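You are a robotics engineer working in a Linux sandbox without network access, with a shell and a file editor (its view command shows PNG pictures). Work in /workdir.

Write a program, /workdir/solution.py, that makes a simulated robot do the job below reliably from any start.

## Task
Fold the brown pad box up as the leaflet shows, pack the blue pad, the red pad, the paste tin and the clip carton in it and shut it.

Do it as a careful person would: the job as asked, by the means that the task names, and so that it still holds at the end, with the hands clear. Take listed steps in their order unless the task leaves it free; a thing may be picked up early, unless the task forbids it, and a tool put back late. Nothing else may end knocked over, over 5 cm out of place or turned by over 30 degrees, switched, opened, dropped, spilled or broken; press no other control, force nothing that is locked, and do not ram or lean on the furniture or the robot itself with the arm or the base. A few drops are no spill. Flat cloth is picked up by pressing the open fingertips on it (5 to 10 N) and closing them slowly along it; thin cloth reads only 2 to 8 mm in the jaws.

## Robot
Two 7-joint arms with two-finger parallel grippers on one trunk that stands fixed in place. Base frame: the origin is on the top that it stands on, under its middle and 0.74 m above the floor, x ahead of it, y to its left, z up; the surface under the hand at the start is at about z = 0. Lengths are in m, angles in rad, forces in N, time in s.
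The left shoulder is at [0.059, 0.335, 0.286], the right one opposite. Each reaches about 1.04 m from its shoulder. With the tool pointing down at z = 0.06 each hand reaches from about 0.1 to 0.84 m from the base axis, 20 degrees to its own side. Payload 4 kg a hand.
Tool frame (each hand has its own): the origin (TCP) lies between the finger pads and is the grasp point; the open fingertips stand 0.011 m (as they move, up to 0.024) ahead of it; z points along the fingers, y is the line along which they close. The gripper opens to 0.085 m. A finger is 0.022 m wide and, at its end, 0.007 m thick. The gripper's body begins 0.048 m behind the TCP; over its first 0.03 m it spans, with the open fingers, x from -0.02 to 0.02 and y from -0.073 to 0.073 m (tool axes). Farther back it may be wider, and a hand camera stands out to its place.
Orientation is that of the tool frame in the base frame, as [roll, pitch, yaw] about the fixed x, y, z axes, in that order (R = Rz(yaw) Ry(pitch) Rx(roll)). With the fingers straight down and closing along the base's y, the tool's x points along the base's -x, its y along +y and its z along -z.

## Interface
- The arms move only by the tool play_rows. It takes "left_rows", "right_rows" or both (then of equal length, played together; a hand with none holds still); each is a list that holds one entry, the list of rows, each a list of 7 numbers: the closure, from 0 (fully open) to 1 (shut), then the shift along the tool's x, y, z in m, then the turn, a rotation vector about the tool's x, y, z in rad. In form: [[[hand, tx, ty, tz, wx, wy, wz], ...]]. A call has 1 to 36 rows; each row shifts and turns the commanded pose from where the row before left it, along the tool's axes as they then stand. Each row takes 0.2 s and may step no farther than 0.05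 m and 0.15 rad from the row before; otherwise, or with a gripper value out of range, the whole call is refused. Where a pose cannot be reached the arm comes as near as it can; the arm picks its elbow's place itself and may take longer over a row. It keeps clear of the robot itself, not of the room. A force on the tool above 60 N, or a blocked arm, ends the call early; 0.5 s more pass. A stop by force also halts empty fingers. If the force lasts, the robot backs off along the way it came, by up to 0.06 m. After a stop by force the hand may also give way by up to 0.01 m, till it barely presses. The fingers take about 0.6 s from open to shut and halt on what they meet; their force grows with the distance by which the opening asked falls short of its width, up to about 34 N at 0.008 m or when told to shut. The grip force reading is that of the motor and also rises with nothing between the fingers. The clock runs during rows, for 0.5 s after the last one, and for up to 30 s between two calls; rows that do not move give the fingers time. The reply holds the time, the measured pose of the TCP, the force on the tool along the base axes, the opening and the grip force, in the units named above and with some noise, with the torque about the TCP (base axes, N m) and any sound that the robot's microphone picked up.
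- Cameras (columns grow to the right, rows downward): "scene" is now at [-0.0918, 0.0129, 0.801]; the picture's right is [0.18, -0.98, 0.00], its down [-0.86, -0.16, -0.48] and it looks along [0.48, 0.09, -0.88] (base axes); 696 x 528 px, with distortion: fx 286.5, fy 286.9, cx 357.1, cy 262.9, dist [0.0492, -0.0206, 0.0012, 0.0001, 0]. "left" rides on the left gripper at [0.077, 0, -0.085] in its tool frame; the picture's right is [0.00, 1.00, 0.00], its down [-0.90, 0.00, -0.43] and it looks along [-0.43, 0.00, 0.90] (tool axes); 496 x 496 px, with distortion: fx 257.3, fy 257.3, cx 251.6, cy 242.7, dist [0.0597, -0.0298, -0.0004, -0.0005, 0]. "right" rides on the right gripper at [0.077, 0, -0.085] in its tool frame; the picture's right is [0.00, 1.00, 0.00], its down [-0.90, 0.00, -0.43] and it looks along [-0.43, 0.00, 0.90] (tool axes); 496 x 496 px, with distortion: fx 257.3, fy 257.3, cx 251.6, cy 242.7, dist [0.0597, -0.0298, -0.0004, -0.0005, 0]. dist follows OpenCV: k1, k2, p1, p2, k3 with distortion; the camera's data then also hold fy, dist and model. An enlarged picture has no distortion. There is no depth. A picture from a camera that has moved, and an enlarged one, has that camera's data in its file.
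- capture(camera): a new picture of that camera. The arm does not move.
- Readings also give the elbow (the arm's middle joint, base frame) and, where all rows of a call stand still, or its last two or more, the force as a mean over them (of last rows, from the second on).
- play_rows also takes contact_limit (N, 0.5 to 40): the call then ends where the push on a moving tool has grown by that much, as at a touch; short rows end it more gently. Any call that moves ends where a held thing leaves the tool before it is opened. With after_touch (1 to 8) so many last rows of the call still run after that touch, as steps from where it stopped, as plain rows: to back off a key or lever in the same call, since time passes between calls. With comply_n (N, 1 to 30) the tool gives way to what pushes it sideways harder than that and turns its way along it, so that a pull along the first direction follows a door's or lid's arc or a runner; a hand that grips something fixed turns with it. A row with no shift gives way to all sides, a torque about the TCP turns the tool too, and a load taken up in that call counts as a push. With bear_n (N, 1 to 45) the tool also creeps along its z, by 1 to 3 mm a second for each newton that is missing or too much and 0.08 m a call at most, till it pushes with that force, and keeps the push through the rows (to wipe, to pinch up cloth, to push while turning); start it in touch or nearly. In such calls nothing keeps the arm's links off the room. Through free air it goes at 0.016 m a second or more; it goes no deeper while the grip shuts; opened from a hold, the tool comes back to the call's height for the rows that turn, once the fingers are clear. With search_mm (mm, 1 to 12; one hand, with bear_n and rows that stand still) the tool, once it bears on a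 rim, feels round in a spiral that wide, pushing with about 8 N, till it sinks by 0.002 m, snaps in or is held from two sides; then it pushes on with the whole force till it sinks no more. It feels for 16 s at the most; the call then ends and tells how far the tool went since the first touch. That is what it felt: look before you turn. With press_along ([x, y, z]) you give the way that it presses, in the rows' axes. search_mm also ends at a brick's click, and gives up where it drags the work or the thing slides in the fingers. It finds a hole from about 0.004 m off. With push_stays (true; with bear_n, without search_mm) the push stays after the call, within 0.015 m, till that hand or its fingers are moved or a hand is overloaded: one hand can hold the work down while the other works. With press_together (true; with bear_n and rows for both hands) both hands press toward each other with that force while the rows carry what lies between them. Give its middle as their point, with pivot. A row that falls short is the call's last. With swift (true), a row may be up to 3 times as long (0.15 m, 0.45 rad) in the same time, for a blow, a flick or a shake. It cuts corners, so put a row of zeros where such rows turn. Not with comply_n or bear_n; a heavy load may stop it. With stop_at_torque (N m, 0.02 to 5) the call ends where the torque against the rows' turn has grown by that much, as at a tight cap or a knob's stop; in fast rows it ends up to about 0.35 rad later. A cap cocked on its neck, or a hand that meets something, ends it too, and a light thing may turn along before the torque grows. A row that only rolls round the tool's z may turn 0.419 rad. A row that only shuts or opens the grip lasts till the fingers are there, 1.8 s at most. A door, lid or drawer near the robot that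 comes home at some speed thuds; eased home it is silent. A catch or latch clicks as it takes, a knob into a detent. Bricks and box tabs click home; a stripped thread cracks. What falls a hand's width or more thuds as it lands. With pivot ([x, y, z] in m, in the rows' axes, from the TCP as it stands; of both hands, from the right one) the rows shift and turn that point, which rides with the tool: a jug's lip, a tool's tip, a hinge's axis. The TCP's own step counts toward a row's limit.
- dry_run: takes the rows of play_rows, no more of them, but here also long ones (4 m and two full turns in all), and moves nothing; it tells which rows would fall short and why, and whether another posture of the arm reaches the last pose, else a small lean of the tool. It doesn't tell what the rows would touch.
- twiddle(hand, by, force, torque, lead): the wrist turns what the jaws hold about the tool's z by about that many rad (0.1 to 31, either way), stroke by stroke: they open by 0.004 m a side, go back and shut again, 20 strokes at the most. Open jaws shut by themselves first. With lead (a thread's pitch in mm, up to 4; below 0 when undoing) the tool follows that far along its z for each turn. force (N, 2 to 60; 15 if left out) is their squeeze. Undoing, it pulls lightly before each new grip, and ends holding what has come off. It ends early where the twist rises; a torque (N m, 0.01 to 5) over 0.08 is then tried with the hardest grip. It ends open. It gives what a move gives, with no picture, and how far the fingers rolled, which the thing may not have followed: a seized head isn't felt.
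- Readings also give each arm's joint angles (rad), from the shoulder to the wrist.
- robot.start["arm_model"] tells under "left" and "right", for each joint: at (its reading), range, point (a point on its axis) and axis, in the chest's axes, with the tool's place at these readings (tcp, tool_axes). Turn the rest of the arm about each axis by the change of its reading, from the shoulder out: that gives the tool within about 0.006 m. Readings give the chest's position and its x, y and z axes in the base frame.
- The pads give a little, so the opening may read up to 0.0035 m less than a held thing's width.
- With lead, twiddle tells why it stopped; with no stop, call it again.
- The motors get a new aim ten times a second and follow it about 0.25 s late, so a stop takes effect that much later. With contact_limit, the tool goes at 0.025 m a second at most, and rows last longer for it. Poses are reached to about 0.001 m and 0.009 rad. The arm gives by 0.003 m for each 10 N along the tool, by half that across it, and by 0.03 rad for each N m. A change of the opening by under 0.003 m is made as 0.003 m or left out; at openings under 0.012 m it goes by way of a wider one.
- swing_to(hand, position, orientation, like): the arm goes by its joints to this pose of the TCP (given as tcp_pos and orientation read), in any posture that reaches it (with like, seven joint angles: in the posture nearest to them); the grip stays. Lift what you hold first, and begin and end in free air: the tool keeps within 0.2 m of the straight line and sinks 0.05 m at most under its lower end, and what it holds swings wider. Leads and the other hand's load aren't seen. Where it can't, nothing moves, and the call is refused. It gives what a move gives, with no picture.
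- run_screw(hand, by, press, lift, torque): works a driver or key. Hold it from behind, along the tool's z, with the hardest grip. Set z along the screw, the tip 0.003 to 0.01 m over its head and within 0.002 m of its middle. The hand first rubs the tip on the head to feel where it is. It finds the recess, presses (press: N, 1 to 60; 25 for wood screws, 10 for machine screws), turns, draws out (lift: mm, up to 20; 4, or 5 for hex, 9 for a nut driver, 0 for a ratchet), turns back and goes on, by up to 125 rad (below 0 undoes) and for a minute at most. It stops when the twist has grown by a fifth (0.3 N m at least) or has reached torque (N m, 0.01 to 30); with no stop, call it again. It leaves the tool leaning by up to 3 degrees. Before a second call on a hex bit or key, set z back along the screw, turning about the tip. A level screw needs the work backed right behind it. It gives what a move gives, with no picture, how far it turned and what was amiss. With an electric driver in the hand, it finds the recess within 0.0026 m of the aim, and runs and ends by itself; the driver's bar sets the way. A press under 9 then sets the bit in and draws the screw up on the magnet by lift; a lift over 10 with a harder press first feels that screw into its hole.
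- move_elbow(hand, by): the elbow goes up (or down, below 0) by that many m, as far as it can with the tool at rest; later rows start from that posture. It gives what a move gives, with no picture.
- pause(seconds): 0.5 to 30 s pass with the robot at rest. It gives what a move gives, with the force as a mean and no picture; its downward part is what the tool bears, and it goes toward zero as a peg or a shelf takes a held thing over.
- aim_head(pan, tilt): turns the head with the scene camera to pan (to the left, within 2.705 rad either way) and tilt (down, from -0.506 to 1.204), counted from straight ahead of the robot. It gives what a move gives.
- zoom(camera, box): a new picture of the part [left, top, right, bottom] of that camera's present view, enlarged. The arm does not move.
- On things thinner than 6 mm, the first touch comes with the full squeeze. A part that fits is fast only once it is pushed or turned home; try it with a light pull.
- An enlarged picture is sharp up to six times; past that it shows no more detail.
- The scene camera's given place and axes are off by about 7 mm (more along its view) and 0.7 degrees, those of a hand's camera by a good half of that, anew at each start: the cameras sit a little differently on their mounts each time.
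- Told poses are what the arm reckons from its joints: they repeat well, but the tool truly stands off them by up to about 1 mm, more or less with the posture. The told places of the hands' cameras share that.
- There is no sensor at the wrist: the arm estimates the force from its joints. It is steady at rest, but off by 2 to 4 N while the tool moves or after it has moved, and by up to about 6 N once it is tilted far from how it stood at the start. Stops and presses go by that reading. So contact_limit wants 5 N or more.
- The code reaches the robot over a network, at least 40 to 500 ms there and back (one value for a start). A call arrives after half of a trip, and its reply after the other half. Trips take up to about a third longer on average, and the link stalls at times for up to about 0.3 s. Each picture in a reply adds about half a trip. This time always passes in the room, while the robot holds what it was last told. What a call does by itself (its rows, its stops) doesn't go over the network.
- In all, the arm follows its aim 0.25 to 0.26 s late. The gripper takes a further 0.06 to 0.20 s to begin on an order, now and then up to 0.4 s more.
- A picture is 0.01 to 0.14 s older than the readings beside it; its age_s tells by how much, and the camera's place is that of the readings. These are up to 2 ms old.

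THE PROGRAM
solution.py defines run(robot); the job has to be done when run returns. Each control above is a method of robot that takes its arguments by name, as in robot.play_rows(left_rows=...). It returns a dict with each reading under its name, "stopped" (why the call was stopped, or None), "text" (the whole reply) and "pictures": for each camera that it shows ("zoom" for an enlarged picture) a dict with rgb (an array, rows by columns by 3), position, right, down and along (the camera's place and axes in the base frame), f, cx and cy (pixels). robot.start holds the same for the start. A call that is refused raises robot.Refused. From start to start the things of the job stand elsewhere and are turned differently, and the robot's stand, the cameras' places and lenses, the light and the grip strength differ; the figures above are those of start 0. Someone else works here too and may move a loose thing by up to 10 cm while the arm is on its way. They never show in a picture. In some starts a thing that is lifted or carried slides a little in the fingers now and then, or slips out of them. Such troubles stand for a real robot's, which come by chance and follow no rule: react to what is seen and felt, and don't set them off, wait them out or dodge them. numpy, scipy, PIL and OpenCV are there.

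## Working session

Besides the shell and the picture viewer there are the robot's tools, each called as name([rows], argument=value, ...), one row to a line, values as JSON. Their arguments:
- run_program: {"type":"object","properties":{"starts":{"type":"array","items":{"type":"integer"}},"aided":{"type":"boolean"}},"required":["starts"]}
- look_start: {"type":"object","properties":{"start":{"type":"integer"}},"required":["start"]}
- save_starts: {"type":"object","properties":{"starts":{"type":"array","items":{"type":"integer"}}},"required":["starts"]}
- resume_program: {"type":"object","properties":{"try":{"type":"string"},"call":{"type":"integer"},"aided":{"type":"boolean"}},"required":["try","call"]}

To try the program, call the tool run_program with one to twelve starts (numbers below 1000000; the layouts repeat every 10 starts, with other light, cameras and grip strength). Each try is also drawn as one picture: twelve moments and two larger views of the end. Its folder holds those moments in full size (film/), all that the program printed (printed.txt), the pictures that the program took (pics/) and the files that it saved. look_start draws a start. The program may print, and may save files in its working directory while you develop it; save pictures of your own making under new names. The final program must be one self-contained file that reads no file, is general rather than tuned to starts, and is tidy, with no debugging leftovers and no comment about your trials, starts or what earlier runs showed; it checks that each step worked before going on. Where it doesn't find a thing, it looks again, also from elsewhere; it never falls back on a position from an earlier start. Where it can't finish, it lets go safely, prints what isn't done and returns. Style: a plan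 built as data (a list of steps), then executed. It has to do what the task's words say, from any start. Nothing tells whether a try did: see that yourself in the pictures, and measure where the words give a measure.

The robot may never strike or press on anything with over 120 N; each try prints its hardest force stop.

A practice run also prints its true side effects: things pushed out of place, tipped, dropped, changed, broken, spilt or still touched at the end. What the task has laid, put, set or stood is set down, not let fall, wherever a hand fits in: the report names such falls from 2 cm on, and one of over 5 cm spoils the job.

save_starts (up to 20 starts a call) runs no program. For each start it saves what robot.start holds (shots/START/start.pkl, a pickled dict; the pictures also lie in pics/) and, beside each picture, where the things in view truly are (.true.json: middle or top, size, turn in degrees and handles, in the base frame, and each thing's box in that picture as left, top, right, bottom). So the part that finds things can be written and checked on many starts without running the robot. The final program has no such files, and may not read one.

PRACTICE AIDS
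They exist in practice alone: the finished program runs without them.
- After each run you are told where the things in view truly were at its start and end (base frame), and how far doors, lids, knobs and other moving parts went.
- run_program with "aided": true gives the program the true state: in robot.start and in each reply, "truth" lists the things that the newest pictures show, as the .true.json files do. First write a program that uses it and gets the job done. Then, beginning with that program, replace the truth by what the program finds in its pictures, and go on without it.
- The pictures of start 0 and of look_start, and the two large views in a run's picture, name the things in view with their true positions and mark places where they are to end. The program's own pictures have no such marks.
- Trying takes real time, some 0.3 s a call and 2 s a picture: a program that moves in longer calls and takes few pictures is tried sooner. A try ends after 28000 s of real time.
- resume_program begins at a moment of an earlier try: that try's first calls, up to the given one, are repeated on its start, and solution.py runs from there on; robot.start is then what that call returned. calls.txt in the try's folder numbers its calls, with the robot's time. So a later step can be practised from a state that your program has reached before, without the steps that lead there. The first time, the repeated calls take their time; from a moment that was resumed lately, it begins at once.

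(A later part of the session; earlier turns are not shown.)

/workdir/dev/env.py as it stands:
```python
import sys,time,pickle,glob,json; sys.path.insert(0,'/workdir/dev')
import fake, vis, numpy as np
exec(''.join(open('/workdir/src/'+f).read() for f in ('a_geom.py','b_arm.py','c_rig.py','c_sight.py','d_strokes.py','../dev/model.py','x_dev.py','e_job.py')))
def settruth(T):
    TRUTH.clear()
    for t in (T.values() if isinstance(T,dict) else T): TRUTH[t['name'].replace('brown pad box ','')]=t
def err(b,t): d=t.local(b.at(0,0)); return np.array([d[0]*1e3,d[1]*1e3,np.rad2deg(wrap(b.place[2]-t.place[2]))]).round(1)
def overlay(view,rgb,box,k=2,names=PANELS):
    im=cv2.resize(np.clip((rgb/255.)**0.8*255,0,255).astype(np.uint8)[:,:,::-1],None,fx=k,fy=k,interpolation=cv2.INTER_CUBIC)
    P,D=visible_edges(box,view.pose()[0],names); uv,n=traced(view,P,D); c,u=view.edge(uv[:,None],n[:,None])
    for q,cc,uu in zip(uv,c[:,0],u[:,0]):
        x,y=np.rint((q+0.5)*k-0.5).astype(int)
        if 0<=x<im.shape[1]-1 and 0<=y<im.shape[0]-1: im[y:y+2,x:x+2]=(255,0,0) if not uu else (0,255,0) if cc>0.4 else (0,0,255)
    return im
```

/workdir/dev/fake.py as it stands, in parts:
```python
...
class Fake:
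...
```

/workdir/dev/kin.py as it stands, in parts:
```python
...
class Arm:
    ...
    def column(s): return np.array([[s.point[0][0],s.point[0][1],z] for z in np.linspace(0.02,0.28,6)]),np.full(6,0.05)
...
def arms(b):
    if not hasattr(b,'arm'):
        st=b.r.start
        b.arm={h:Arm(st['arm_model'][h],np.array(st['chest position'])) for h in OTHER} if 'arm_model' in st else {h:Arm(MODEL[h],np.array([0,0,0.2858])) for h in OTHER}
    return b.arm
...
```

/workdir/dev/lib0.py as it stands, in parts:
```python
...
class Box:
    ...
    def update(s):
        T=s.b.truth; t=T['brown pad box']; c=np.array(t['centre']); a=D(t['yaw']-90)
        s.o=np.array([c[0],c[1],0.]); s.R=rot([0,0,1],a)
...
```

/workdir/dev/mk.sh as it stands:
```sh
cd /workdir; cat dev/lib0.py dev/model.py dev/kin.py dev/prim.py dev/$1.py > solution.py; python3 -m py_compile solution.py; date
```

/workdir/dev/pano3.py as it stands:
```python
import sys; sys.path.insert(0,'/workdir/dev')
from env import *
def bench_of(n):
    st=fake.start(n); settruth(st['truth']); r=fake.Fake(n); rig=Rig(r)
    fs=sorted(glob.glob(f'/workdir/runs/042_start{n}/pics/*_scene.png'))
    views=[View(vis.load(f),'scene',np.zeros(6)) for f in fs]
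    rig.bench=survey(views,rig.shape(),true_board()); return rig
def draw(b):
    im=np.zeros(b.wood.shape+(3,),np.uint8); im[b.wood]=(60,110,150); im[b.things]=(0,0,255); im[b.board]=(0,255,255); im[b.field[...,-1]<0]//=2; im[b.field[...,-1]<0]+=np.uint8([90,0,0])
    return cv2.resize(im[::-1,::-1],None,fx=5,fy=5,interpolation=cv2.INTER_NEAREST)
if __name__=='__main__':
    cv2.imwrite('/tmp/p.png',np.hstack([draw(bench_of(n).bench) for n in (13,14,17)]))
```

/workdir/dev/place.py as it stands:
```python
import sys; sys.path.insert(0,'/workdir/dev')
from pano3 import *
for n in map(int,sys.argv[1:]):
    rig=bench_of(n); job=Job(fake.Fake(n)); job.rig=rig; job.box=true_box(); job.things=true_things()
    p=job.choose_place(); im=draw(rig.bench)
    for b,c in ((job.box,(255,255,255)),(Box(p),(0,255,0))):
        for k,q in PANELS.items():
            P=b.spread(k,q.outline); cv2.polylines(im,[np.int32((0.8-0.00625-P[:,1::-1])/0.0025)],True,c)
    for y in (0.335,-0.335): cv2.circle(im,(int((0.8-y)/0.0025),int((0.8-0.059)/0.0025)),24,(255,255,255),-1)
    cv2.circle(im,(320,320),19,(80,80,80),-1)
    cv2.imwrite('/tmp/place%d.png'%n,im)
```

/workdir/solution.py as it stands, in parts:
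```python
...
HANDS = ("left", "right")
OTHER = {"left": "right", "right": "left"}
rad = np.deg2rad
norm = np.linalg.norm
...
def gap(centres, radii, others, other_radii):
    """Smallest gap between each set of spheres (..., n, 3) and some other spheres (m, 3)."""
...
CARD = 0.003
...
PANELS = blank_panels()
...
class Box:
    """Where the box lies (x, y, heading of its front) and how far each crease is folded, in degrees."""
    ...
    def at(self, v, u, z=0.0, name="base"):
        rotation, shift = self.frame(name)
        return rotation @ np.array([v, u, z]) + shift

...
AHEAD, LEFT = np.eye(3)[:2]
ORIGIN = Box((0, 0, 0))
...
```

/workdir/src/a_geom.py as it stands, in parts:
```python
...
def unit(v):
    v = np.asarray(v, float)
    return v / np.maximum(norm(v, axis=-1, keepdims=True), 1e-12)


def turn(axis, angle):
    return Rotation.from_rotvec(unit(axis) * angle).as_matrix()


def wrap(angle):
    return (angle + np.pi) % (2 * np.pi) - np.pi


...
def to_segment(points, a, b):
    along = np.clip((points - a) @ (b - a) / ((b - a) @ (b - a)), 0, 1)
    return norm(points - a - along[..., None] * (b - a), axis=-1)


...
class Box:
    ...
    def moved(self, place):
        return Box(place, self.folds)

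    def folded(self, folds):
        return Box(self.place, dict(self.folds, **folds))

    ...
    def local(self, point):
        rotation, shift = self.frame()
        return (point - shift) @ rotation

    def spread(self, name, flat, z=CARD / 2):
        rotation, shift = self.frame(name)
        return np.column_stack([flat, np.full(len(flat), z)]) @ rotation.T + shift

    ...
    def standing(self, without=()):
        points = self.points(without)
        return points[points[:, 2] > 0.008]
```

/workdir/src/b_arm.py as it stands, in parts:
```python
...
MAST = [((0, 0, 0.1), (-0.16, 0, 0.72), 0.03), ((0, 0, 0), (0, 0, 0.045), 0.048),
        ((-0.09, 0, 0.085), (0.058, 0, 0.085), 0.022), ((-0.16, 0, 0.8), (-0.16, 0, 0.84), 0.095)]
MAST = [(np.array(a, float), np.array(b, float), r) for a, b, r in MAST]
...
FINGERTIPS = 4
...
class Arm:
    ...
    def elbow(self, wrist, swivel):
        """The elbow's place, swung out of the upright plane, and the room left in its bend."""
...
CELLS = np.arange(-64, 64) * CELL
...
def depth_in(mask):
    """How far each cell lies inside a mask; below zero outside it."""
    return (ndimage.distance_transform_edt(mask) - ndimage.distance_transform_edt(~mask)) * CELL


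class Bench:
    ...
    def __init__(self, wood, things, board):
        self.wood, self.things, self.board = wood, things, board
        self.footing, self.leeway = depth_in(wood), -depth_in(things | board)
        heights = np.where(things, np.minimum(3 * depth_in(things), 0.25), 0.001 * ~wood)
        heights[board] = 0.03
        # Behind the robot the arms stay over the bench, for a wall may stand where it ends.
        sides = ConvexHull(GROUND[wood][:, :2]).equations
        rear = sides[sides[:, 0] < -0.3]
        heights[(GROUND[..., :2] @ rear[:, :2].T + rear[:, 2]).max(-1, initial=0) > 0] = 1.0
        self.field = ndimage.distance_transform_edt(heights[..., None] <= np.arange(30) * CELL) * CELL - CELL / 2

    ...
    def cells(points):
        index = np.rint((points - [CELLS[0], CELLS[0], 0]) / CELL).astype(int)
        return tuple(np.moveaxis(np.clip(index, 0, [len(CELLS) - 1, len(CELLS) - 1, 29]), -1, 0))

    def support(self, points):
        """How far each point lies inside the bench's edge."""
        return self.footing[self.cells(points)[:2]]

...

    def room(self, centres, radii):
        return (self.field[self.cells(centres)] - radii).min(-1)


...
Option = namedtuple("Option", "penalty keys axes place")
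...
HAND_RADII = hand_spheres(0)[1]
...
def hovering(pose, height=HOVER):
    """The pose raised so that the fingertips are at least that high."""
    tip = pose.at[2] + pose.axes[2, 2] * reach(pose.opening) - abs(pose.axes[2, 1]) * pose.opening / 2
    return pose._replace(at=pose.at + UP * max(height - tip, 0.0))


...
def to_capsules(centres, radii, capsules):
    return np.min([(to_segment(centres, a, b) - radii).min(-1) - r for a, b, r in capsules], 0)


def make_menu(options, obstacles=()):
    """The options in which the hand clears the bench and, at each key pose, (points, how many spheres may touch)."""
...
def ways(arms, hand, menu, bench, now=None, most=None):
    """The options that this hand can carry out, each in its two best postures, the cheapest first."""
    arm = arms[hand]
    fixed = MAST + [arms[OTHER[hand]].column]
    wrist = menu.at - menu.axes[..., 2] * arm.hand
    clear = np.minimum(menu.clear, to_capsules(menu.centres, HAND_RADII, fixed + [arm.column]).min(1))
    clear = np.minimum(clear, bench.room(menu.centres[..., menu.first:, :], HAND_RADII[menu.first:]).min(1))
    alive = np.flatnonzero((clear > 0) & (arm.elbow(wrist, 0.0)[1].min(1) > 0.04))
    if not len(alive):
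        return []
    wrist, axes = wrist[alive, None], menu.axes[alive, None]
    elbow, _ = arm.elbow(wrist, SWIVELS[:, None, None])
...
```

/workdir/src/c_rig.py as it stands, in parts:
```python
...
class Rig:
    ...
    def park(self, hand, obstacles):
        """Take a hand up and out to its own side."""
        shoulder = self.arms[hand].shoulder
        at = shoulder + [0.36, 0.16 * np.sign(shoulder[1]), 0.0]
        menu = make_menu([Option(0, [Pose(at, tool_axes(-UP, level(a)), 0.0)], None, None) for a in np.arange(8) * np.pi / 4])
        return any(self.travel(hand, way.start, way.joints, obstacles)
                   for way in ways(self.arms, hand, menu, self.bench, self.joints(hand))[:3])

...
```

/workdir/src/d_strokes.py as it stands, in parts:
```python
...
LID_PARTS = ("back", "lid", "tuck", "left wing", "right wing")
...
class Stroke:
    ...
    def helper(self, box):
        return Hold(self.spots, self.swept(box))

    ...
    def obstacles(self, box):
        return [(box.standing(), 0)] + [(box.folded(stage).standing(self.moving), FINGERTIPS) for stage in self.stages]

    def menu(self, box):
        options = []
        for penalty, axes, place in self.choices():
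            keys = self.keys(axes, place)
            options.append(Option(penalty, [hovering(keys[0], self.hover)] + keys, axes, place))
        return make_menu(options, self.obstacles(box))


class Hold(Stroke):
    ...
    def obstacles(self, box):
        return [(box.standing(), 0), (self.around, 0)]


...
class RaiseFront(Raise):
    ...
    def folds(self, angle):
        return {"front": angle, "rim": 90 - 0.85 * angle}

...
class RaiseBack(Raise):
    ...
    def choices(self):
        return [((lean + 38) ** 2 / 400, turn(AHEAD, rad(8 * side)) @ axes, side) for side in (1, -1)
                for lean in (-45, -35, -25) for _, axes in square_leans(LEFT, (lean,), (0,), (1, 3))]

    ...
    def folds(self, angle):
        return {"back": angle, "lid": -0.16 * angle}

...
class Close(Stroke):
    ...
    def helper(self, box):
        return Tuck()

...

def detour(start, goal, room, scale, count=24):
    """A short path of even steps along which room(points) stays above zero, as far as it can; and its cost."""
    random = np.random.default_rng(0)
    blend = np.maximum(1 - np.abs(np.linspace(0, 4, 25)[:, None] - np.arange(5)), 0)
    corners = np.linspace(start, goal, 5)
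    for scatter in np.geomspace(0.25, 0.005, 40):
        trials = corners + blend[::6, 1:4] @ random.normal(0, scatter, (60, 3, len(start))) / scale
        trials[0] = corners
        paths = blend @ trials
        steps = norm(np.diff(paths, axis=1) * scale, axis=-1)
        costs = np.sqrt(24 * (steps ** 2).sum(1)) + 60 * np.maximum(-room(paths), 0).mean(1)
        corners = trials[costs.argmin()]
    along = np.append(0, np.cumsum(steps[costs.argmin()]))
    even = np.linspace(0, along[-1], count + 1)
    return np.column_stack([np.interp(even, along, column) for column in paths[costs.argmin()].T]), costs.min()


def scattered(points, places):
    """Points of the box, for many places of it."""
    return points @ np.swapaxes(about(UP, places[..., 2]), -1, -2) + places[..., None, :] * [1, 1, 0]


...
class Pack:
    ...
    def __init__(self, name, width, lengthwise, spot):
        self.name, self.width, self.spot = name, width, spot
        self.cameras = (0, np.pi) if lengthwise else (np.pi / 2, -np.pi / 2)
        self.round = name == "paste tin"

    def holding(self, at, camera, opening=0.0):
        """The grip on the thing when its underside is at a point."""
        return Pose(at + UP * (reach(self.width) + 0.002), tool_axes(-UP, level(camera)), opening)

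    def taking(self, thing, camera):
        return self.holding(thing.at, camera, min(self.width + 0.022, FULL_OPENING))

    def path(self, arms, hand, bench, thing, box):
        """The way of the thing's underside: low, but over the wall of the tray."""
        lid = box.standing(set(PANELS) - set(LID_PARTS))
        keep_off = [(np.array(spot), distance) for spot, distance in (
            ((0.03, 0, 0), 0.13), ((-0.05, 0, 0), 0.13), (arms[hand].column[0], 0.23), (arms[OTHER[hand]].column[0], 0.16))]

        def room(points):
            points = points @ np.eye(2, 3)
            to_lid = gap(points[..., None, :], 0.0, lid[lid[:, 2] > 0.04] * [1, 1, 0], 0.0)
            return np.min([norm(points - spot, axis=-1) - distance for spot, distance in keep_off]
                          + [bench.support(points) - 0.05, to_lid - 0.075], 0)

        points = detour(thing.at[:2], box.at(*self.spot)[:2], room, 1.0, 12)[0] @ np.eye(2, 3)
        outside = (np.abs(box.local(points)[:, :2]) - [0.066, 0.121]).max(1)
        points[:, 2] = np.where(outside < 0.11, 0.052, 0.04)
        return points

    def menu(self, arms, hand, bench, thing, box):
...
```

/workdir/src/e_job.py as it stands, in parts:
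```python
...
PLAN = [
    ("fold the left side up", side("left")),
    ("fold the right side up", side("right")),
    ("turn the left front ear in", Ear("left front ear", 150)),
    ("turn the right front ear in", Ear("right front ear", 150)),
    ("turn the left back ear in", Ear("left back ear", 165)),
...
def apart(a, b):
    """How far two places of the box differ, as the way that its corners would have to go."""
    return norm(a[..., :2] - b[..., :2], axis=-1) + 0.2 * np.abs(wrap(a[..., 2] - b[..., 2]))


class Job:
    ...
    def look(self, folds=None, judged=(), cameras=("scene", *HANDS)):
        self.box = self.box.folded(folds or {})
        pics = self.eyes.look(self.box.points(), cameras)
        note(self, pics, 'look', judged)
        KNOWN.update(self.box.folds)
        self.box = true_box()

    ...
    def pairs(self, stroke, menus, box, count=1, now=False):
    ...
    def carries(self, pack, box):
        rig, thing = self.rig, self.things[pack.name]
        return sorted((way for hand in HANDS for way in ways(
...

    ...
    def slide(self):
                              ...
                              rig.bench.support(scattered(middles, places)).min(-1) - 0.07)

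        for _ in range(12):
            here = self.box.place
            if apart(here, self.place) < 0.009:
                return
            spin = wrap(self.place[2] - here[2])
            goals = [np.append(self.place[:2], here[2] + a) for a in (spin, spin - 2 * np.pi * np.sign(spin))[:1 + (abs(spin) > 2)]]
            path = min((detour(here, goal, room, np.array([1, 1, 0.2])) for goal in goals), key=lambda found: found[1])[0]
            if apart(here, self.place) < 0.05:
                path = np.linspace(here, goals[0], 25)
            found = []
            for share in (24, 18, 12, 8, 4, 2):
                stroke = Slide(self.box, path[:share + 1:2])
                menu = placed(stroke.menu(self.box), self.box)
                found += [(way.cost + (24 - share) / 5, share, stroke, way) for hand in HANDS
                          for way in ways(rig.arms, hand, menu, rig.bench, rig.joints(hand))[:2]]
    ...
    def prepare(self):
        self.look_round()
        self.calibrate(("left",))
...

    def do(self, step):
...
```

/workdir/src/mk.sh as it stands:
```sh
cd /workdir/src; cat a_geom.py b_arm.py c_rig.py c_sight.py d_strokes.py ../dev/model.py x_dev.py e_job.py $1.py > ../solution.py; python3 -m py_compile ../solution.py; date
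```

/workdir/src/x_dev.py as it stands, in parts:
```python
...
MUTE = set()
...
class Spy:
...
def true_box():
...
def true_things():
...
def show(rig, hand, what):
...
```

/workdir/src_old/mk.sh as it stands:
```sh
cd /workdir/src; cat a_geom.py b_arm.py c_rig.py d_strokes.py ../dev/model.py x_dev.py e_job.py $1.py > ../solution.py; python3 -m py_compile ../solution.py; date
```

View /tmp/p.png

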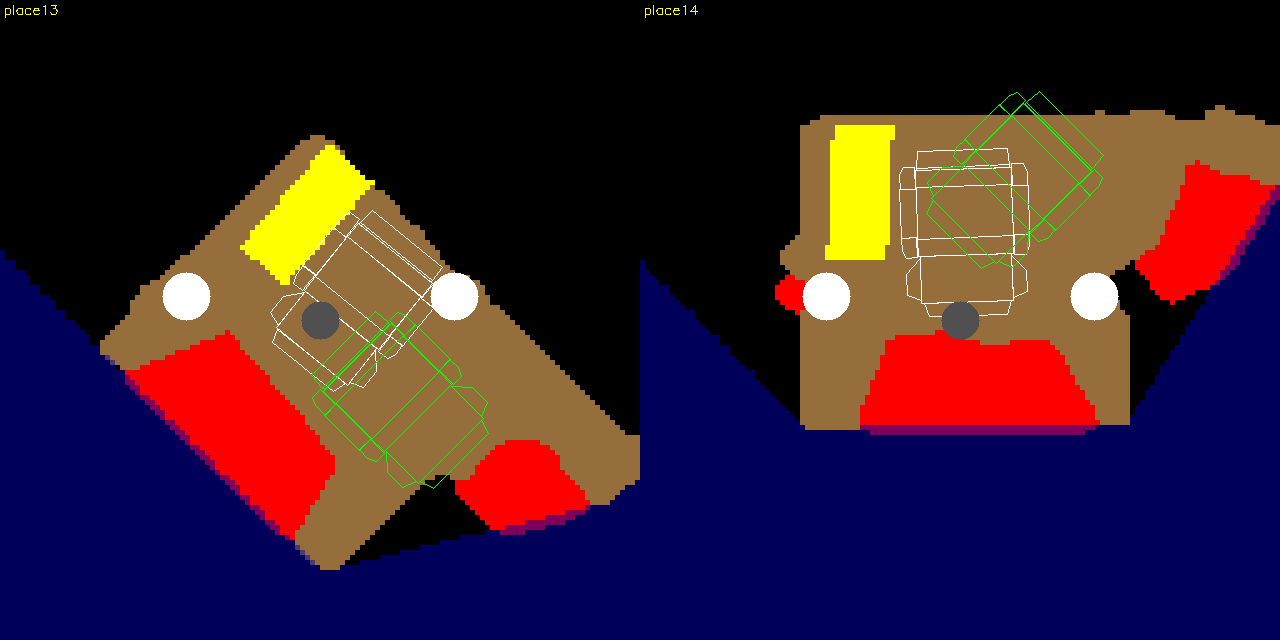

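```bash
cd /workdir; cat > dev/place2.py <<'E'
import sys; sys.path.insert(0,'/workdir/dev')
from pano3 import *
n=int(sys.argv[1]); rig=bench_of(n); job=Job(fake.Fake(n)); job.rig=rig; job.box=true_box(); job.things=true_things(); bench=rig.bench
box,tests=ORIGIN,[]
for _,step in PLAN:
    if isinstance(step,Stroke): tests.append((step,(step.menu(box),step.helper(box).menu(box)),step.swept(box))); box=box.folded(step.result)
places = np.array(list(itertools.product(CELLS[24:-24:2], CELLS[16:-16:2], rad(np.arange(-180, 180, 15)))))
body, flat = (np.vstack([ORIGIN.spread(name, PANELS[name].outline) for name in names]) for names in (("base", "lid"), PANELS))
places = places[bench.support(scattered(body, places)).min(1) > 0.01]
margin = bench.margin(scattered(flat, places)).min(1)
places, margin = places[margin > 0.012], margin[margin > 0.012]
swept = np.unique(np.round(np.vstack([t[2] for t in tests]) / 0.03), axis=0) * 0.03
room = to_capsules(scattered(swept, places), 0, MAST + [arm.column for arm in rig.arms.values()])
places=places[room>0.04]; print(len(places)); t=time.time()
C=np.array([[min([p[0] for p in job.pairs(s,m,Box(p))],default=np.inf) for s,m,_ in tests] for p in places])
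pickle.dump((places,C),open('/tmp/C%d.pkl'%n,'wb')); print(time.time()-t)
print('feasible',np.isfinite(C).sum(0),'\ncheap',(C<3).sum(0))
X=np.minimum(C,20)
for name,cols in (('all',range(15)),('tray',range(10)),('lid',range(10,15)),('back+close',(13,14))):
    print(name)
    for i in np.argsort(X[:,cols].sum(1))[:6]: print('  ',places[i]*[1,1,57.3],C[i].round(1))
E
export OMP_NUM_THREADS=1; (timeout 570 python3 dev/place2.py 17 > /tmp/o17 & timeout 570 python3 dev/place2.py 13 > /tmp/o13; wait); cat /tmp/o17 /tmp/o13
```

```text
59
257.08453249931335
feasible [54 58 59 59 58 56 43 56 53 45 52 55 58 14 49] 
cheap [51 54 56 54 56 54 35 54 53 42 48 46 53  2 44]
all
   [  -0.25    -0.225 -135.01 ] [0.6 0.3 0.5 0.2 0.8 0.5 0.7 1.5 0.6 0.6 0.3 0.8 1.3 3.5 1.8]
   [ -0.3    -0.225 135.01 ] [2.5 0.3 1.  0.4 1.3 0.7 0.2 1.4 0.5 0.5 1.7 0.3 0.9 2.4 1. ]
   [  -0.25   -0.25 -135.01] [0.6 0.3 0.5 0.5 1.2 0.5 1.6 1.6 0.6 0.9 1.  0.2 1.3 3.9 1.5]
   [-0.175 -0.175 45.003] [0.6 1.4 0.5 0.7 0.5 1.  1.4 1.8 0.6 0.9 0.2 0.4 2.2 4.3 1. ]
   [  -0.275   -0.25  -135.01 ] [0.4 0.2 0.4 0.5 1.  0.4 2.9 1.5 0.7 2.6 0.5 0.8 1.3 4.  1.7]
   [-0.2   -0.175 45.003] [1.6 1.  0.5 0.7 0.5 0.8 1.2 1.6 0.8 0.9 0.4 0.5 3.1 5.6 1.2]
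tray
   [  -0.25    -0.225 -135.01 ] [0.6 0.3 0.5 0.2 0.8 0.5 0.7 1.5 0.6 0.6 0.3 0.8 1.3 3.5 1.8]
   [ -0.275  -0.225 165.012] [0.4 0.2 1.2 0.6 0.5 0.6 0.2 1.4 0.6 0.7 0.7 0.8 1.6 inf 3.3]
   [-0.2   -0.2   90.007] [0.2 0.3 0.3 0.4 0.5 1.2 0.3 1.4 0.8 1.1 0.9 2.2 0.6 inf 1. ]
   [ -0.225  -0.225 105.008] [0.4 0.3 0.5 0.4 0.5 0.8 0.8 1.6 0.6 1.1 inf 3.8 0.7 inf 0.9]
   [ -0.225  -0.2   105.008] [0.3 0.3 0.3 0.6 0.5 0.7 1.  1.5 0.6 1.4 2.1 3.6 0.6 inf 0.9]
   [  -0.225   -0.25  -120.009] [1.1 0.2 0.9 0.6 0.7 0.4 0.6 1.5 0.6 0.8 0.4 0.7 1.9 inf 1.4]
lid
   [ -0.3    -0.225 135.01 ] [2.5 0.3 1.  0.4 1.3 0.7 0.2 1.4 0.5 0.5 1.7 0.3 0.9 2.4 1. ]
   [  -0.25    -0.225 -135.01 ] [0.6 0.3 0.5 0.2 0.8 0.5 0.7 1.5 0.6 0.6 0.3 0.8 1.3 3.5 1.8]
   [  -0.25   -0.25 -135.01] [0.6 0.3 0.5 0.5 1.2 0.5 1.6 1.6 0.6 0.9 1.  0.2 1.3 3.9 1.5]
   [  -0.3     -0.2   -150.011] [0.3 2.9 0.4 0.2 0.8 3.8 inf 1.3 0.6 1.  1.3 1.5 0.8 2.8 1.5]
   [-0.175 -0.175 45.003] [0.6 1.4 0.5 0.7 0.5 1.  1.4 1.8 0.6 0.9 0.2 0.4 2.2 4.3 1. ]
   [  -0.275   -0.25  -135.01 ] [0.4 0.2 0.4 0.5 1.  0.4 2.9 1.5 0.7 2.6 0.5 0.8 1.3 4.  1.7]
back+close
   [ -0.3    -0.225 135.01 ] [2.5 0.3 1.  0.4 1.3 0.7 0.2 1.4 0.5 0.5 1.7 0.3 0.9 2.4 1. ]
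   [  -0.3     -0.2   -150.011] [0.3 2.9 0.4 0.2 0.8 3.8 inf 1.3 0.6 1.  1.3 1.5 0.8 2.8 1.5]
   [ -0.275  -0.2   120.009] [4.5 0.4 0.6 0.5 0.5 0.3 3.2 1.5 0.6 1.4 inf 0.6 0.6 3.3 1.3]
   [-0.175 -0.175 45.003] [0.6 1.4 0.5 0.7 0.5 1.  1.4 1.8 0.6 0.9 0.2 0.4 2.2 4.3 1. ]
   [  -0.25    -0.225 -135.01 ] [0.6 0.3 0.5 0.2 0.8 0.5 0.7 1.5 0.6 0.6 0.3 0.8 1.3 3.5 1.8]
   [  -0.25   -0.25 -135.01] [0.6 0.3 0.5 0.5 1.2 0.5 1.6 1.6 0.6 0.9 1.  0.2 1.3 3.9 1.5]
46
212.8302299976349
feasible [43 45 46 46 46 46 31 45 43 35 41 43 44  9 40] 
cheap [42 44 45 46 46 45 31 43 42 30 38 39 43  1 34]
all
   [  -0.25    -0.225 -135.01 ] [0.6 0.3 0.5 0.2 0.8 0.5 0.9 1.6 0.6 0.6 0.3 1.9 1.3 3.5 1.8]
   [  -0.25   -0.25 -135.01] [0.6 0.3 0.5 0.5 0.9 0.5 2.5 1.6 0.6 1.3 1.  0.4 1.3 4.3 1.5]
   [-0.175 -0.175 45.003] [0.6 1.4 0.6 0.7 0.3 1.  1.4 1.9 0.6 0.9 0.2 0.4 2.9 4.3 1.2]
   [ -0.2    -0.3   -90.007] [1.3 0.3 1.7 1.  0.5 0.5 0.5 1.6 0.7 0.7 0.2 0.2 0.8 inf 1.1]
   [ -0.2    -0.275 -90.007] [0.6 0.3 2.1 0.4 0.5 0.5 0.5 1.5 0.6 0.8 0.7 0.3 1.5 inf 1.2]
   [-0.175 -0.225  0.   ] [0.5 0.5 0.8 1.5 0.4 0.5 0.6 1.7 0.7 0.9 1.5 1.  0.4 inf 0.9]
tray
   [  -0.25    -0.225 -135.01 ] [0.6 0.3 0.5 0.2 0.8 0.5 0.9 1.6 0.6 0.6 0.3 1.9 1.3 3.5 1.8]
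   [ -0.225  -0.2   105.008] [0.3 0.2 0.3 0.6 0.5 0.7 1.  1.5 0.6 1.1 2.5 3.6 0.6 inf 0.9]
   [-0.2   -0.2   90.007] [0.2 0.3 0.3 0.4 0.5 1.3 0.6 1.4 0.8 1.1 1.1 2.2 0.6 inf 1. ]
   [ -0.225  -0.225 105.008] [0.6 0.3 0.5 0.4 0.5 0.8 0.9 1.6 0.6 1.  inf 3.8 0.7 inf 0.9]
   [ -0.2    -0.275 -90.007] [0.6 0.3 2.1 0.4 0.5 0.5 0.5 1.5 0.6 0.8 0.7 0.3 1.5 inf 1.2]
   [  -0.225   -0.25  -120.009] [1.1 0.2 0.9 0.7 0.7 0.4 0.6 1.5 0.6 1.1 0.4 1.5 2.2 inf 1.4]
lid
   [  -0.25   -0.25 -135.01] [0.6 0.3 0.5 0.5 0.9 0.5 2.5 1.6 0.6 1.3 1.  0.4 1.3 4.3 1.5]
   [  -0.25    -0.225 -135.01 ] [0.6 0.3 0.5 0.2 0.8 0.5 0.9 1.6 0.6 0.6 0.3 1.9 1.3 3.5 1.8]
   [-0.175 -0.175 45.003] [0.6 1.4 0.6 0.7 0.3 1.  1.4 1.9 0.6 0.9 0.2 0.4 2.9 4.3 1.2]
   [  -0.275   -0.25  -135.01 ] [0.4 0.2 0.4 0.7 0.8 0.4 inf 1.3 0.7 inf 0.5 1.5 1.3 4.  2.3]
   [  -0.275   -0.275 -135.01 ] [0.4 0.3 0.5 1.5 1.  0.4 inf 2.  2.2 inf 1.4 0.5 0.9 3.7 4.2]
   [  -0.3     -0.2   -150.011] [0.3 0.4 0.4 0.1 0.8 3.8 inf 1.3 0.6 2.4 1.3 4.1 0.8 2.8 1.8]
back+close
   [  -0.3     -0.2   -150.011] [0.3 0.4 0.4 0.1 0.8 3.8 inf 1.3 0.6 2.4 1.3 4.1 0.8 2.8 1.8]
   [  -0.25    -0.225 -135.01 ] [0.6 0.3 0.5 0.2 0.8 0.5 0.9 1.6 0.6 0.6 0.3 1.9 1.3 3.5 1.8]
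   [ -0.275  -0.2   120.009] [inf 0.4 0.6 0.5 0.6 0.3 1.9 1.5 0.6 0.5 inf 0.6 0.6 4.3 1.1]
   [-0.175 -0.175 45.003] [0.6 1.4 0.6 0.7 0.3 1.  1.4 1.9 0.6 0.9 0.2 0.4 2.9 4.3 1.2]
   [  -0.25   -0.25 -135.01] [0.6 0.3 0.5 0.5 0.9 0.5 2.5 1.6 0.6 1.3 1.  0.4 1.3 4.3 1.5]
   [ -0.275  -0.225 120.009] [inf 0.3 0.8 0.5 1.1 0.6 0.6 1.5 0.6 0.6 inf 0.9 0.7 5.3 0.9]
```

```bash
cd /workdir; cat > dev/place3.py <<'E'
import sys; sys.path.insert(0,'/workdir/dev')
from pano3 import *
n=int(sys.argv[1]); rig=bench_of(n); job=Job(fake.Fake(n)); job.rig=rig; job.box=true_box(); job.things=true_things(); bench=rig.bench
box=ORIGIN
for _,s in PLAN[:14]: box=box.folded(s.result)
ims=[]
for p in ((-0.175,-0.175,45),(-0.3,-0.225,135),(-0.25,-0.225,-135)):
    b=box.moved(np.array(p)*[1,1,1/57.3]); im=draw(bench)
    px=lambda P: np.int32((0.8-0.00625-P[:,1::-1])/0.0025)
    for k,q in PANELS.items(): cv2.polylines(im,[px(b.spread(k,q.outline))],True,(0,255,0))
    for y in (0.335,-0.335): cv2.circle(im,(int((0.8-y)/0.0025),int((0.8-0.059)/0.0025)),24,(255,255,255),-1)
    cv2.circle(im,(320,320),19,(80,80,80),-1)
    for _,s in PLAN[14:18]:
        t=time.time(); w=job.carries(s,b); print(p,s.name,len(w),[(x.hand,round(x.cost,1)) for x in w[:2]],'%.1fs'%(time.time()-t))
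        cv2.polylines(im,[px(s.path(rig.arms,'right',bench,job.things[s.name],b))],False,(255,255,255))
    ims.append(im[100:560,150:600])
cv2.imwrite('/tmp/p.png',np.hstack(ims))
E
export OMP_NUM_THREADS=1; python3 dev/place3.py 17
```

```text
(-0.175, -0.175, 45) blue pad 22 [('left', np.float64(0.5)), ('left', np.float64(0.7))] 0.1s
(-0.175, -0.175, 45) red pad 24 [('left', np.float64(0.8)), ('left', np.float64(0.8))] 0.1s
(-0.175, -0.175, 45) paste tin 132 [('left', np.float64(0.7)), ('left', np.float64(0.7))] 0.5s
(-0.175, -0.175, 45) clip carton 0 [] 0.3s
(-0.3, -0.225, 135) blue pad 36 [('left', np.float64(0.5)), ('left', np.float64(0.6))] 0.2s
(-0.3, -0.225, 135) red pad 0 [] 0.1s
(-0.3, -0.225, 135) paste tin 0 [] 0.4s
(-0.3, -0.225, 135) clip carton 0 [] 0.1s
(-0.25, -0.225, -135) blue pad 8 [('left', np.float64(1.4)), ('left', np.float64(1.4))] 0.1s
(-0.25, -0.225, -135) red pad 6 [('left', np.float64(1.5)), ('left', np.float64(1.6))] 0.1s
(-0.25, -0.225, -135) paste tin 42 [('left', np.float64(2.3)), ('left', np.float64(2.4))] 0.3s
(-0.25, -0.225, -135) clip carton 0 [] 0.1s
```

View /tmp/p.png

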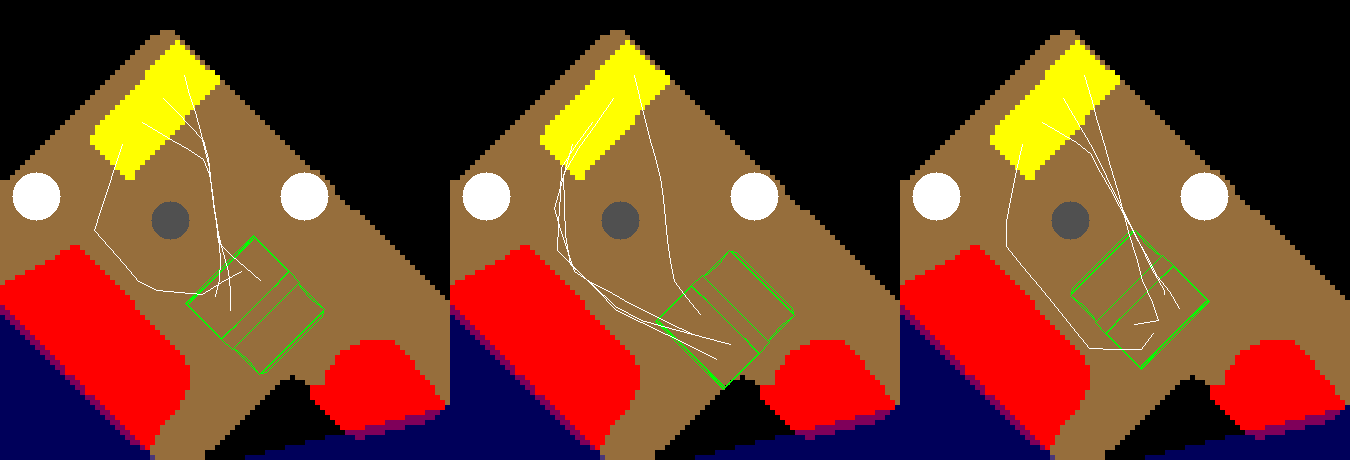

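```bash
cd /workdir; python3 - <<'E'
s=open('src/d_strokes.py').read()
def rep(a,b,n=1):
    global s
    assert s.count(a)>=1,a
    s=s.replace(a,b,n)
rep('''[((lean + 38) ** 2 / 400, turn(AHEAD, rad(8 * side)) @ axes, side) for side in (1, -1)
                for lean in (-45, -35, -25) for''','''[((lean + 38) ** 2 / 700 + (8 - tilt) / 20, turn(AHEAD, rad(tilt * side)) @ axes, side)
                for side in (1, -1) for tilt in (8, 0) for lean in (-55, -45, -35, -25, -15) for''')
a=s.index('def detour('); b=s.index('def scattered')
s=s[:a]+'''def detour(start, via, goal, room, scale, count):
    """A short path of even steps, near a first guess, along which room(points) stays above zero as far as it can."""
    random = np.random.default_rng(0)
    blend = np.maximum(1 - np.abs(np.linspace(0, 4, 25)[:, None] - np.arange(5)), 0)
    corners = np.array([start, (start + via) / 2, via, (via + goal) / 2, goal])
    for scatter in np.geomspace(0.07, 0.004, 40):
        trials = corners + blend[::6, 1:4] @ random.normal(0, scatter, (50, 3, len(start))) / scale
        trials[0] = corners
        paths = blend @ trials
        steps = norm(np.diff(paths, axis=1) * scale, axis=-1)
        costs = np.sqrt(24 * (steps ** 2).sum(1)) + 20 * (np.maximum(-room(paths)[:, 1:], 0) * (0.02 + steps) * 12).sum(1)
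        corners = trials[costs.argmin()]
    along = np.append(0, np.cumsum(steps[costs.argmin()]))
    even = np.linspace(0, along[-1], count + 1)
    return np.column_stack([np.interp(even, along, column) for column in paths[costs.argmin()].T]), costs.min()


'''+s[b:]
a=s.index('    def path(self, arms'); 
s=s[:a]+'''    def paths(self, arms, hand, bench, thing, box):
        """Ways for the thing's underside, on either side of the mast: low, but over the wall of the tray."""
        lid = box.standing(set(PANELS) - set(LID_PARTS))
        lid = lid[lid[:, 2] > 0.042][::2] * [1, 1, 0]
        keep_off = [(np.array(spot), distance) for spot, distance in (
            ((0.03, 0, 0), 0.13), ((-0.05, 0, 0), 0.13), (arms[hand].column[0], 0.23), (arms[OTHER[hand]].column[0], 0.16))]

        def room(points):
            points = points @ np.eye(2, 3)
            return np.min([norm(points - spot, axis=-1) - distance for spot, distance in keep_off]
                          + [bench.support(points) - 0.05, bench.apart(points) - 0.06,
                             gap(points[..., None, :], 0.0, lid, 0.07)], 0)

        start, goal = thing.at[:2], box.at(*self.spot)[:2]
        vias = [(start + goal) / 2]
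        if to_segment(np.zeros(2), start, goal) < 0.16:
            vias = [side * 0.17 * unit(goal - start)[::-1] * [1, -1] for side in (1, -1)]
        for via in vias:
            points = detour(start, via, goal, room, 1.0, 12)[0] @ np.eye(2, 3)
            outside = (np.abs(box.local(points)[:, :2]) - [0.066, 0.121]).max(1)
            points[:, 2] = np.where(outside < 0.11, 0.052, 0.04)
            if gap(points * [1, 1, 0], 0.0, lid, 0.05) > 0 and bench.support(points).min() > 0.01:
                yield points

    def menu(self, arms, hand, bench, thing, box):
        picks = np.arange(8) * np.pi / 4 if self.round else np.add(self.cameras, thing.heading)
        options = []
        for points in self.paths(arms, hand, bench, thing, box):
            along = np.linspace(0, 1, len(points))
            for pick, put, extra, timing in itertools.product(picks, self.cameras, (0, -1, 1), (1, 0.5, 2)):
                spin = wrap(box.place[2] + np.pi / 2 + put - pick) + 2 * np.pi * extra
                if abs(spin) < 4.5:
                    take, leave = self.taking(thing, pick), self.holding(box.at(*self.spot, CARD), pick + spin, self.width)
                    carried = [self.holding(point, pick + spin * f ** timing, self.width) for point, f in zip(points, along)]
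                    options.append(Option(0.15 * abs(spin) + 0.2 * abs(np.log(timing)),
                                          [hovering(take, 0.12), take, *carried, leave], None, pick - thing.heading))
        return options and make_menu(options, [(box.standing(), FINGERTIPS)] * len(options[0].keys))._replace(first=8)
'''
open('src/d_strokes.py','w').write(s)
s=open('src/b_arm.py').read()
rep('''        self.footing, self.leeway = depth_in(wood), -depth_in(things | board)''','''        self.footing, self.leeway, self.berth = depth_in(wood), -depth_in(things | board), -depth_in(things)''')
rep('''    def room(self, centres''','''    def apart(self, points):
        """The same, but for the board."""
        return self.berth[self.cells(points)[:2]]

    def room(self, centres''')
rep('''    arm = arms[hand]
    fixed =''','''    if not menu:
        return []
    arm = arms[hand]
    fixed =''')
open('src/b_arm.py','w').write(s)
s=open('src/e_job.py').read()
rep('''min((detour(here, goal, room, np.array([1, 1, 0.2])) for goal in goals)''','''min((detour(here, (here + goal) / 2, goal, room, np.array([1, 1, 0.2]), 24) for goal in goals)''')
open('src/e_job.py','w').write(s)
s=open('dev/place3.py').read()
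rep('''        cv2.polylines(im,[px(s.path(rig.arms,'right',bench,job.things[s.name],b))],False,(255,255,255))''','''        if w: cv2.polylines(im,[px(np.array([k.at for k in w[0].option.keys]))],False,(255,255,255))''')
rep("round(x.cost,1)","'%.1f'%x.cost")
open('dev/place3.py','w').write(s)
E
export OMP_NUM_THREADS=1; python3 dev/place3.py 17;  (timeout 550 python3 dev/place.py 17 & timeout 550 python3 dev/place.py 13; wait)
```

```text
(-0.175, -0.175, 45) blue pad 22 [('left', '0.5'), ('left', '0.7')] 0.1s
(-0.175, -0.175, 45) red pad 24 [('left', '0.8'), ('left', '0.8')] 0.2s
(-0.175, -0.175, 45) paste tin 0 [] 0.5s
(-0.175, -0.175, 45) clip carton 0 [] 0.2s
(-0.3, -0.225, 135) blue pad 34 [('left', '0.6'), ('left', '0.7')] 0.3s
(-0.3, -0.225, 135) red pad 0 [] 0.2s
(-0.3, -0.225, 135) paste tin 0 [] 0.4s
(-0.3, -0.225, 135) clip carton 0 [] 0.2s
(-0.25, -0.225, -135) blue pad 0 [] 0.2s
(-0.25, -0.225, -135) red pad 0 [] 0.1s
(-0.25, -0.225, -135) paste tin 0 [] 0.3s
(-0.25, -0.225, -135) clip carton 0 [] 0.2sTraceback (most recent call last):
  File "/workdir/dev/place.py", line 5, in <module>
    p=job.choose_place(); im=draw(rig.bench)
  File "<string>", line 1726, in choose_place
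env.Failed: there is no room to work on the box
Traceback (most recent call last):
  File "/workdir/dev/place.py", line 5, in <module>
    p=job.choose_place(); im=draw(rig.bench)
  File "<string>", line 1726, in choose_place
env.Failed: there is no room to work on the box
```

```bash
cd /workdir; cat > dev/place4.py <<'E'
import sys; sys.path.insert(0,'/workdir/dev')
from pano3 import *
n=17; rig=bench_of(n); job=Job(fake.Fake(n)); job.rig=rig; job.box=true_box(); job.things=true_things(); bench=rig.bench
box=ORIGIN
for _,s in PLAN[:14]: box=box.folded(s.result)
b=box.moved(np.array((-0.175,-0.175,45))*[1,1,1/57.3]); s=PLAN[17][1]
for hand in HANDS:
  for P in s.paths(rig.arms,hand,bench,job.things[s.name],b): print(hand,P[:,:2].T.round(2))
  m=s.menu(rig.arms,hand,bench,job.things[s.name],b); arm=rig.arms[hand]
  print(len(m.options)); wrist=m.at-m.axes[...,2]*arm.hand
  print('mast',to_capsules(m.centres,HAND_RADII,MAST).min(1).round(3)); print('col',to_capsules(m.centres,HAND_RADII,[a.column for a in rig.arms.values()]).min(1).round(3))
  print('bench',bench.room(m.centres[...,8:,:],HAND_RADII[8:]).min(1).round(3)); print('bend',arm.elbow(wrist,0.0)[1].min(1).round(2)); print(arm.high, arm.upper, arm.fore, arm.hand)
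E
python3 dev/place4.py
```

```text
left [[ 0.18  0.13  0.07  0.01 -0.04 -0.1  -0.14 -0.18 -0.22 -0.22 -0.2  -0.18 -0.13]
 [ 0.11  0.11  0.12  0.12  0.12  0.12  0.08  0.04  0.   -0.05 -0.1  -0.15 -0.18]]
left [[ 0.18  0.18  0.18  0.17  0.15  0.13  0.1   0.06  0.03 -0.01 -0.05 -0.09 -0.13]
 [ 0.11  0.07  0.03 -0.01 -0.05 -0.09 -0.11 -0.13 -0.15 -0.16 -0.17 -0.18 -0.18]]
0
mast []
col []
bench []
bend []
[3.054 2.199 3.054 2.531 3.054 2.042 3.054] 0.4207839685190436 0.31434721375927865 0.3095000101740164
right [[ 0.18  0.13  0.08  0.02 -0.03 -0.08 -0.13 -0.16 -0.19 -0.2  -0.18 -0.16 -0.13]
 [ 0.11  0.13  0.14  0.15  0.15  0.13  0.1   0.06  0.01 -0.03 -0.08 -0.13 -0.18]]
right [[ 0.18  0.2   0.22  0.21  0.2   0.17  0.13  0.08  0.03 -0.01 -0.06 -0.1  -0.13]
 [ 0.11  0.07  0.02 -0.02 -0.07 -0.1  -0.1  -0.11 -0.11 -0.12 -0.13 -0.15 -0.18]]
0
mast []
col []
bench []
bend []
[3.054 2.199 3.054 2.531 3.054 2.042 3.054] 0.4207823393142665 0.31432382628169364 0.30950029950943336
```

```bash
cd /workdir; sed -i 's|self.cameras = (0, np.pi) if lengthwise else (np.pi / 2, -np.pi / 2)|self.cameras = (np.pi / 2, -np.pi / 2) if lengthwise else (0, np.pi)|' src/d_strokes.py; export OMP_NUM_THREADS=1; python3 dev/place3.py 17;  (timeout 550 python3 dev/place.py 17 & timeout 550 python3 dev/place.py 13; wait)
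cat > src/m1.py <<'E'
def run(robot):
    robot = Spy(robot)
    job = Job(robot)
    job.prepare()
    for k, (name, step) in enumerate(PLAN):
        print('==', k, name, '#%d' % robot.calls); job.doing = k
        job.do(step)
        for _ in range(2):
            if isinstance(step, Stroke) and any(abs(job.box.folds[p] - a) > 25 for p, a in step.result.items()): print('   BAD', {p: job.box.folds[p] for p in step.result})
            break
        MUTE.update(p for p in getattr(step, 'result', ()) if 'side' in p or 'ear' in p or 'wing' in p)
    for h in HANDS: job.rig.park(h, job.obstacles())
    job.look(); MUTE.clear(); show(job.rig, 'left', 'END')
E
sh src/mk.sh m1
```

```text
(-0.175, -0.175, 45) blue pad 20 [('left', '0.7'), ('left', '0.8')] 0.2s
(-0.175, -0.175, 45) red pad 24 [('left', '0.9'), ('left', '0.9')] 0.3s
(-0.175, -0.175, 45) paste tin 108 [('left', '0.8'), ('left', '0.8')] 0.6s
(-0.175, -0.175, 45) clip carton 0 [] 0.2s
(-0.3, -0.225, 135) blue pad 22 [('left', '0.6'), ('left', '0.8')] 0.3s
(-0.3, -0.225, 135) red pad 0 [] 0.3s
(-0.3, -0.225, 135) paste tin 0 [] 0.6s
(-0.3, -0.225, 135) clip carton 0 [] 0.2s
(-0.25, -0.225, -135) blue pad 0 [] 0.1s
(-0.25, -0.225, -135) red pad 0 [] 0.1s
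(-0.25, -0.225, -135) paste tin 0 [] 0.1s
(-0.25, -0.225, -135) clip carton 0 [] 0.1s
place [-0.175 -0.175 45.003] cost 7.3 guess 4.0 [0.6 1.4 0.6 0.7 0.3 1.  1.4 1.9 0.6 0.9 0.2 0.4 2.9 4.1 0.7 0.9 0.8 1.6 1.2] 103 1714 13s
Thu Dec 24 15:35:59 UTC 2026Traceback (most recent call last):
  File "/workdir/dev/place.py", line 5, in <module>
    p=job.choose_place(); im=draw(rig.bench)
  File "<string>", line 1726, in choose_place
env.Failed: there is no room to work on the box
```

```bash
cd /workdir; python3 dev/place4.py
```

```text
left [[ 0.18  0.13  0.07  0.01 -0.04 -0.1  -0.14 -0.18 -0.22 -0.22 -0.2  -0.18 -0.13]
 [ 0.11  0.11  0.12  0.12  0.12  0.12  0.08  0.04  0.   -0.05 -0.1  -0.15 -0.18]]
left [[ 0.18  0.18  0.18  0.17  0.15  0.13  0.1   0.06  0.03 -0.01 -0.05 -0.09 -0.13]
 [ 0.11  0.07  0.03 -0.01 -0.05 -0.09 -0.11 -0.13 -0.15 -0.16 -0.17 -0.18 -0.18]]
24
mast [ 0.018  0.01   0.023  0.02   0.014  0.03  -0.01  -0.005  0.004  0.018  0.01   0.017  0.032  0.03   0.027  0.036  0.024  0.021  0.036  0.024  0.047  0.034  0.03   0.041]
col [0.074 0.075 0.068 0.06  0.045 0.065 0.099 0.1   0.087 0.078 0.075 0.082 0.044 0.045 0.046 0.063 0.055 0.07  0.025 0.033 0.015 0.044 0.045 0.046]
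bench [ 0.012  0.027 -0.003  0.004  0.02  -0.003  0.044  0.044  0.044  0.044  0.044  0.044  0.044  0.044  0.044  0.044  0.044  0.044  0.044  0.044  0.044  0.044  0.044  0.044]
bend [-0.04 -0.04 -0.04 -0.04 -0.04 -0.04 -0.04 -0.04 -0.04 -0.04 -0.04 -0.04  0.04  0.04  0.04  0.04  0.04  0.04  0.04  0.04  0.04  0.04  0.04  0.04]
[3.054 2.199 3.054 2.531 3.054 2.042 3.054] 0.4207839685190436 0.31434721375927865 0.3095000101740164
right [[ 0.18  0.13  0.08  0.02 -0.03 -0.08 -0.13 -0.16 -0.19 -0.2  -0.18 -0.16 -0.13]
 [ 0.11  0.13  0.14  0.15  0.15  0.13  0.1   0.06  0.01 -0.03 -0.08 -0.13 -0.18]]
right [[ 0.18  0.2   0.22  0.21  0.2   0.17  0.13  0.08  0.03 -0.01 -0.06 -0.1  -0.13]
 [ 0.11  0.07  0.02 -0.02 -0.07 -0.1  -0.1  -0.11 -0.11 -0.12 -0.13 -0.15 -0.18]]
24
mast [ 0.022  0.015  0.028  0.02   0.011  0.024  0.017  0.011  0.013  0.022  0.015  0.019  0.02   0.022  0.022  0.002  0.011 -0.01   0.048  0.04   0.048  0.02   0.018  0.022]
col [0.044 0.046 0.045 0.031 0.017 0.042 0.066 0.069 0.053 0.044 0.046 0.048 0.077 0.081 0.077 0.086 0.086 0.086 0.05  0.055 0.045 0.077 0.081 0.077]
bench [ 0.012  0.03  -0.003  0.012  0.027 -0.003  0.044  0.044  0.044  0.044  0.044  0.044  0.044  0.044  0.044  0.044  0.044  0.044  0.044  0.044  0.044  0.044  0.044  0.044]
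bend [ 0.01  0.01  0.01  0.01  0.01  0.01  0.01  0.01  0.01  0.01  0.01  0.01 -0.04 -0.04 -0.04 -0.04 -0.04 -0.04 -0.04 -0.04 -0.04 -0.04 -0.04 -0.04]
[3.054 2.199 3.054 2.531 3.054 2.042 3.054] 0.4207823393142665 0.31432382628169364 0.30950029950943336
```

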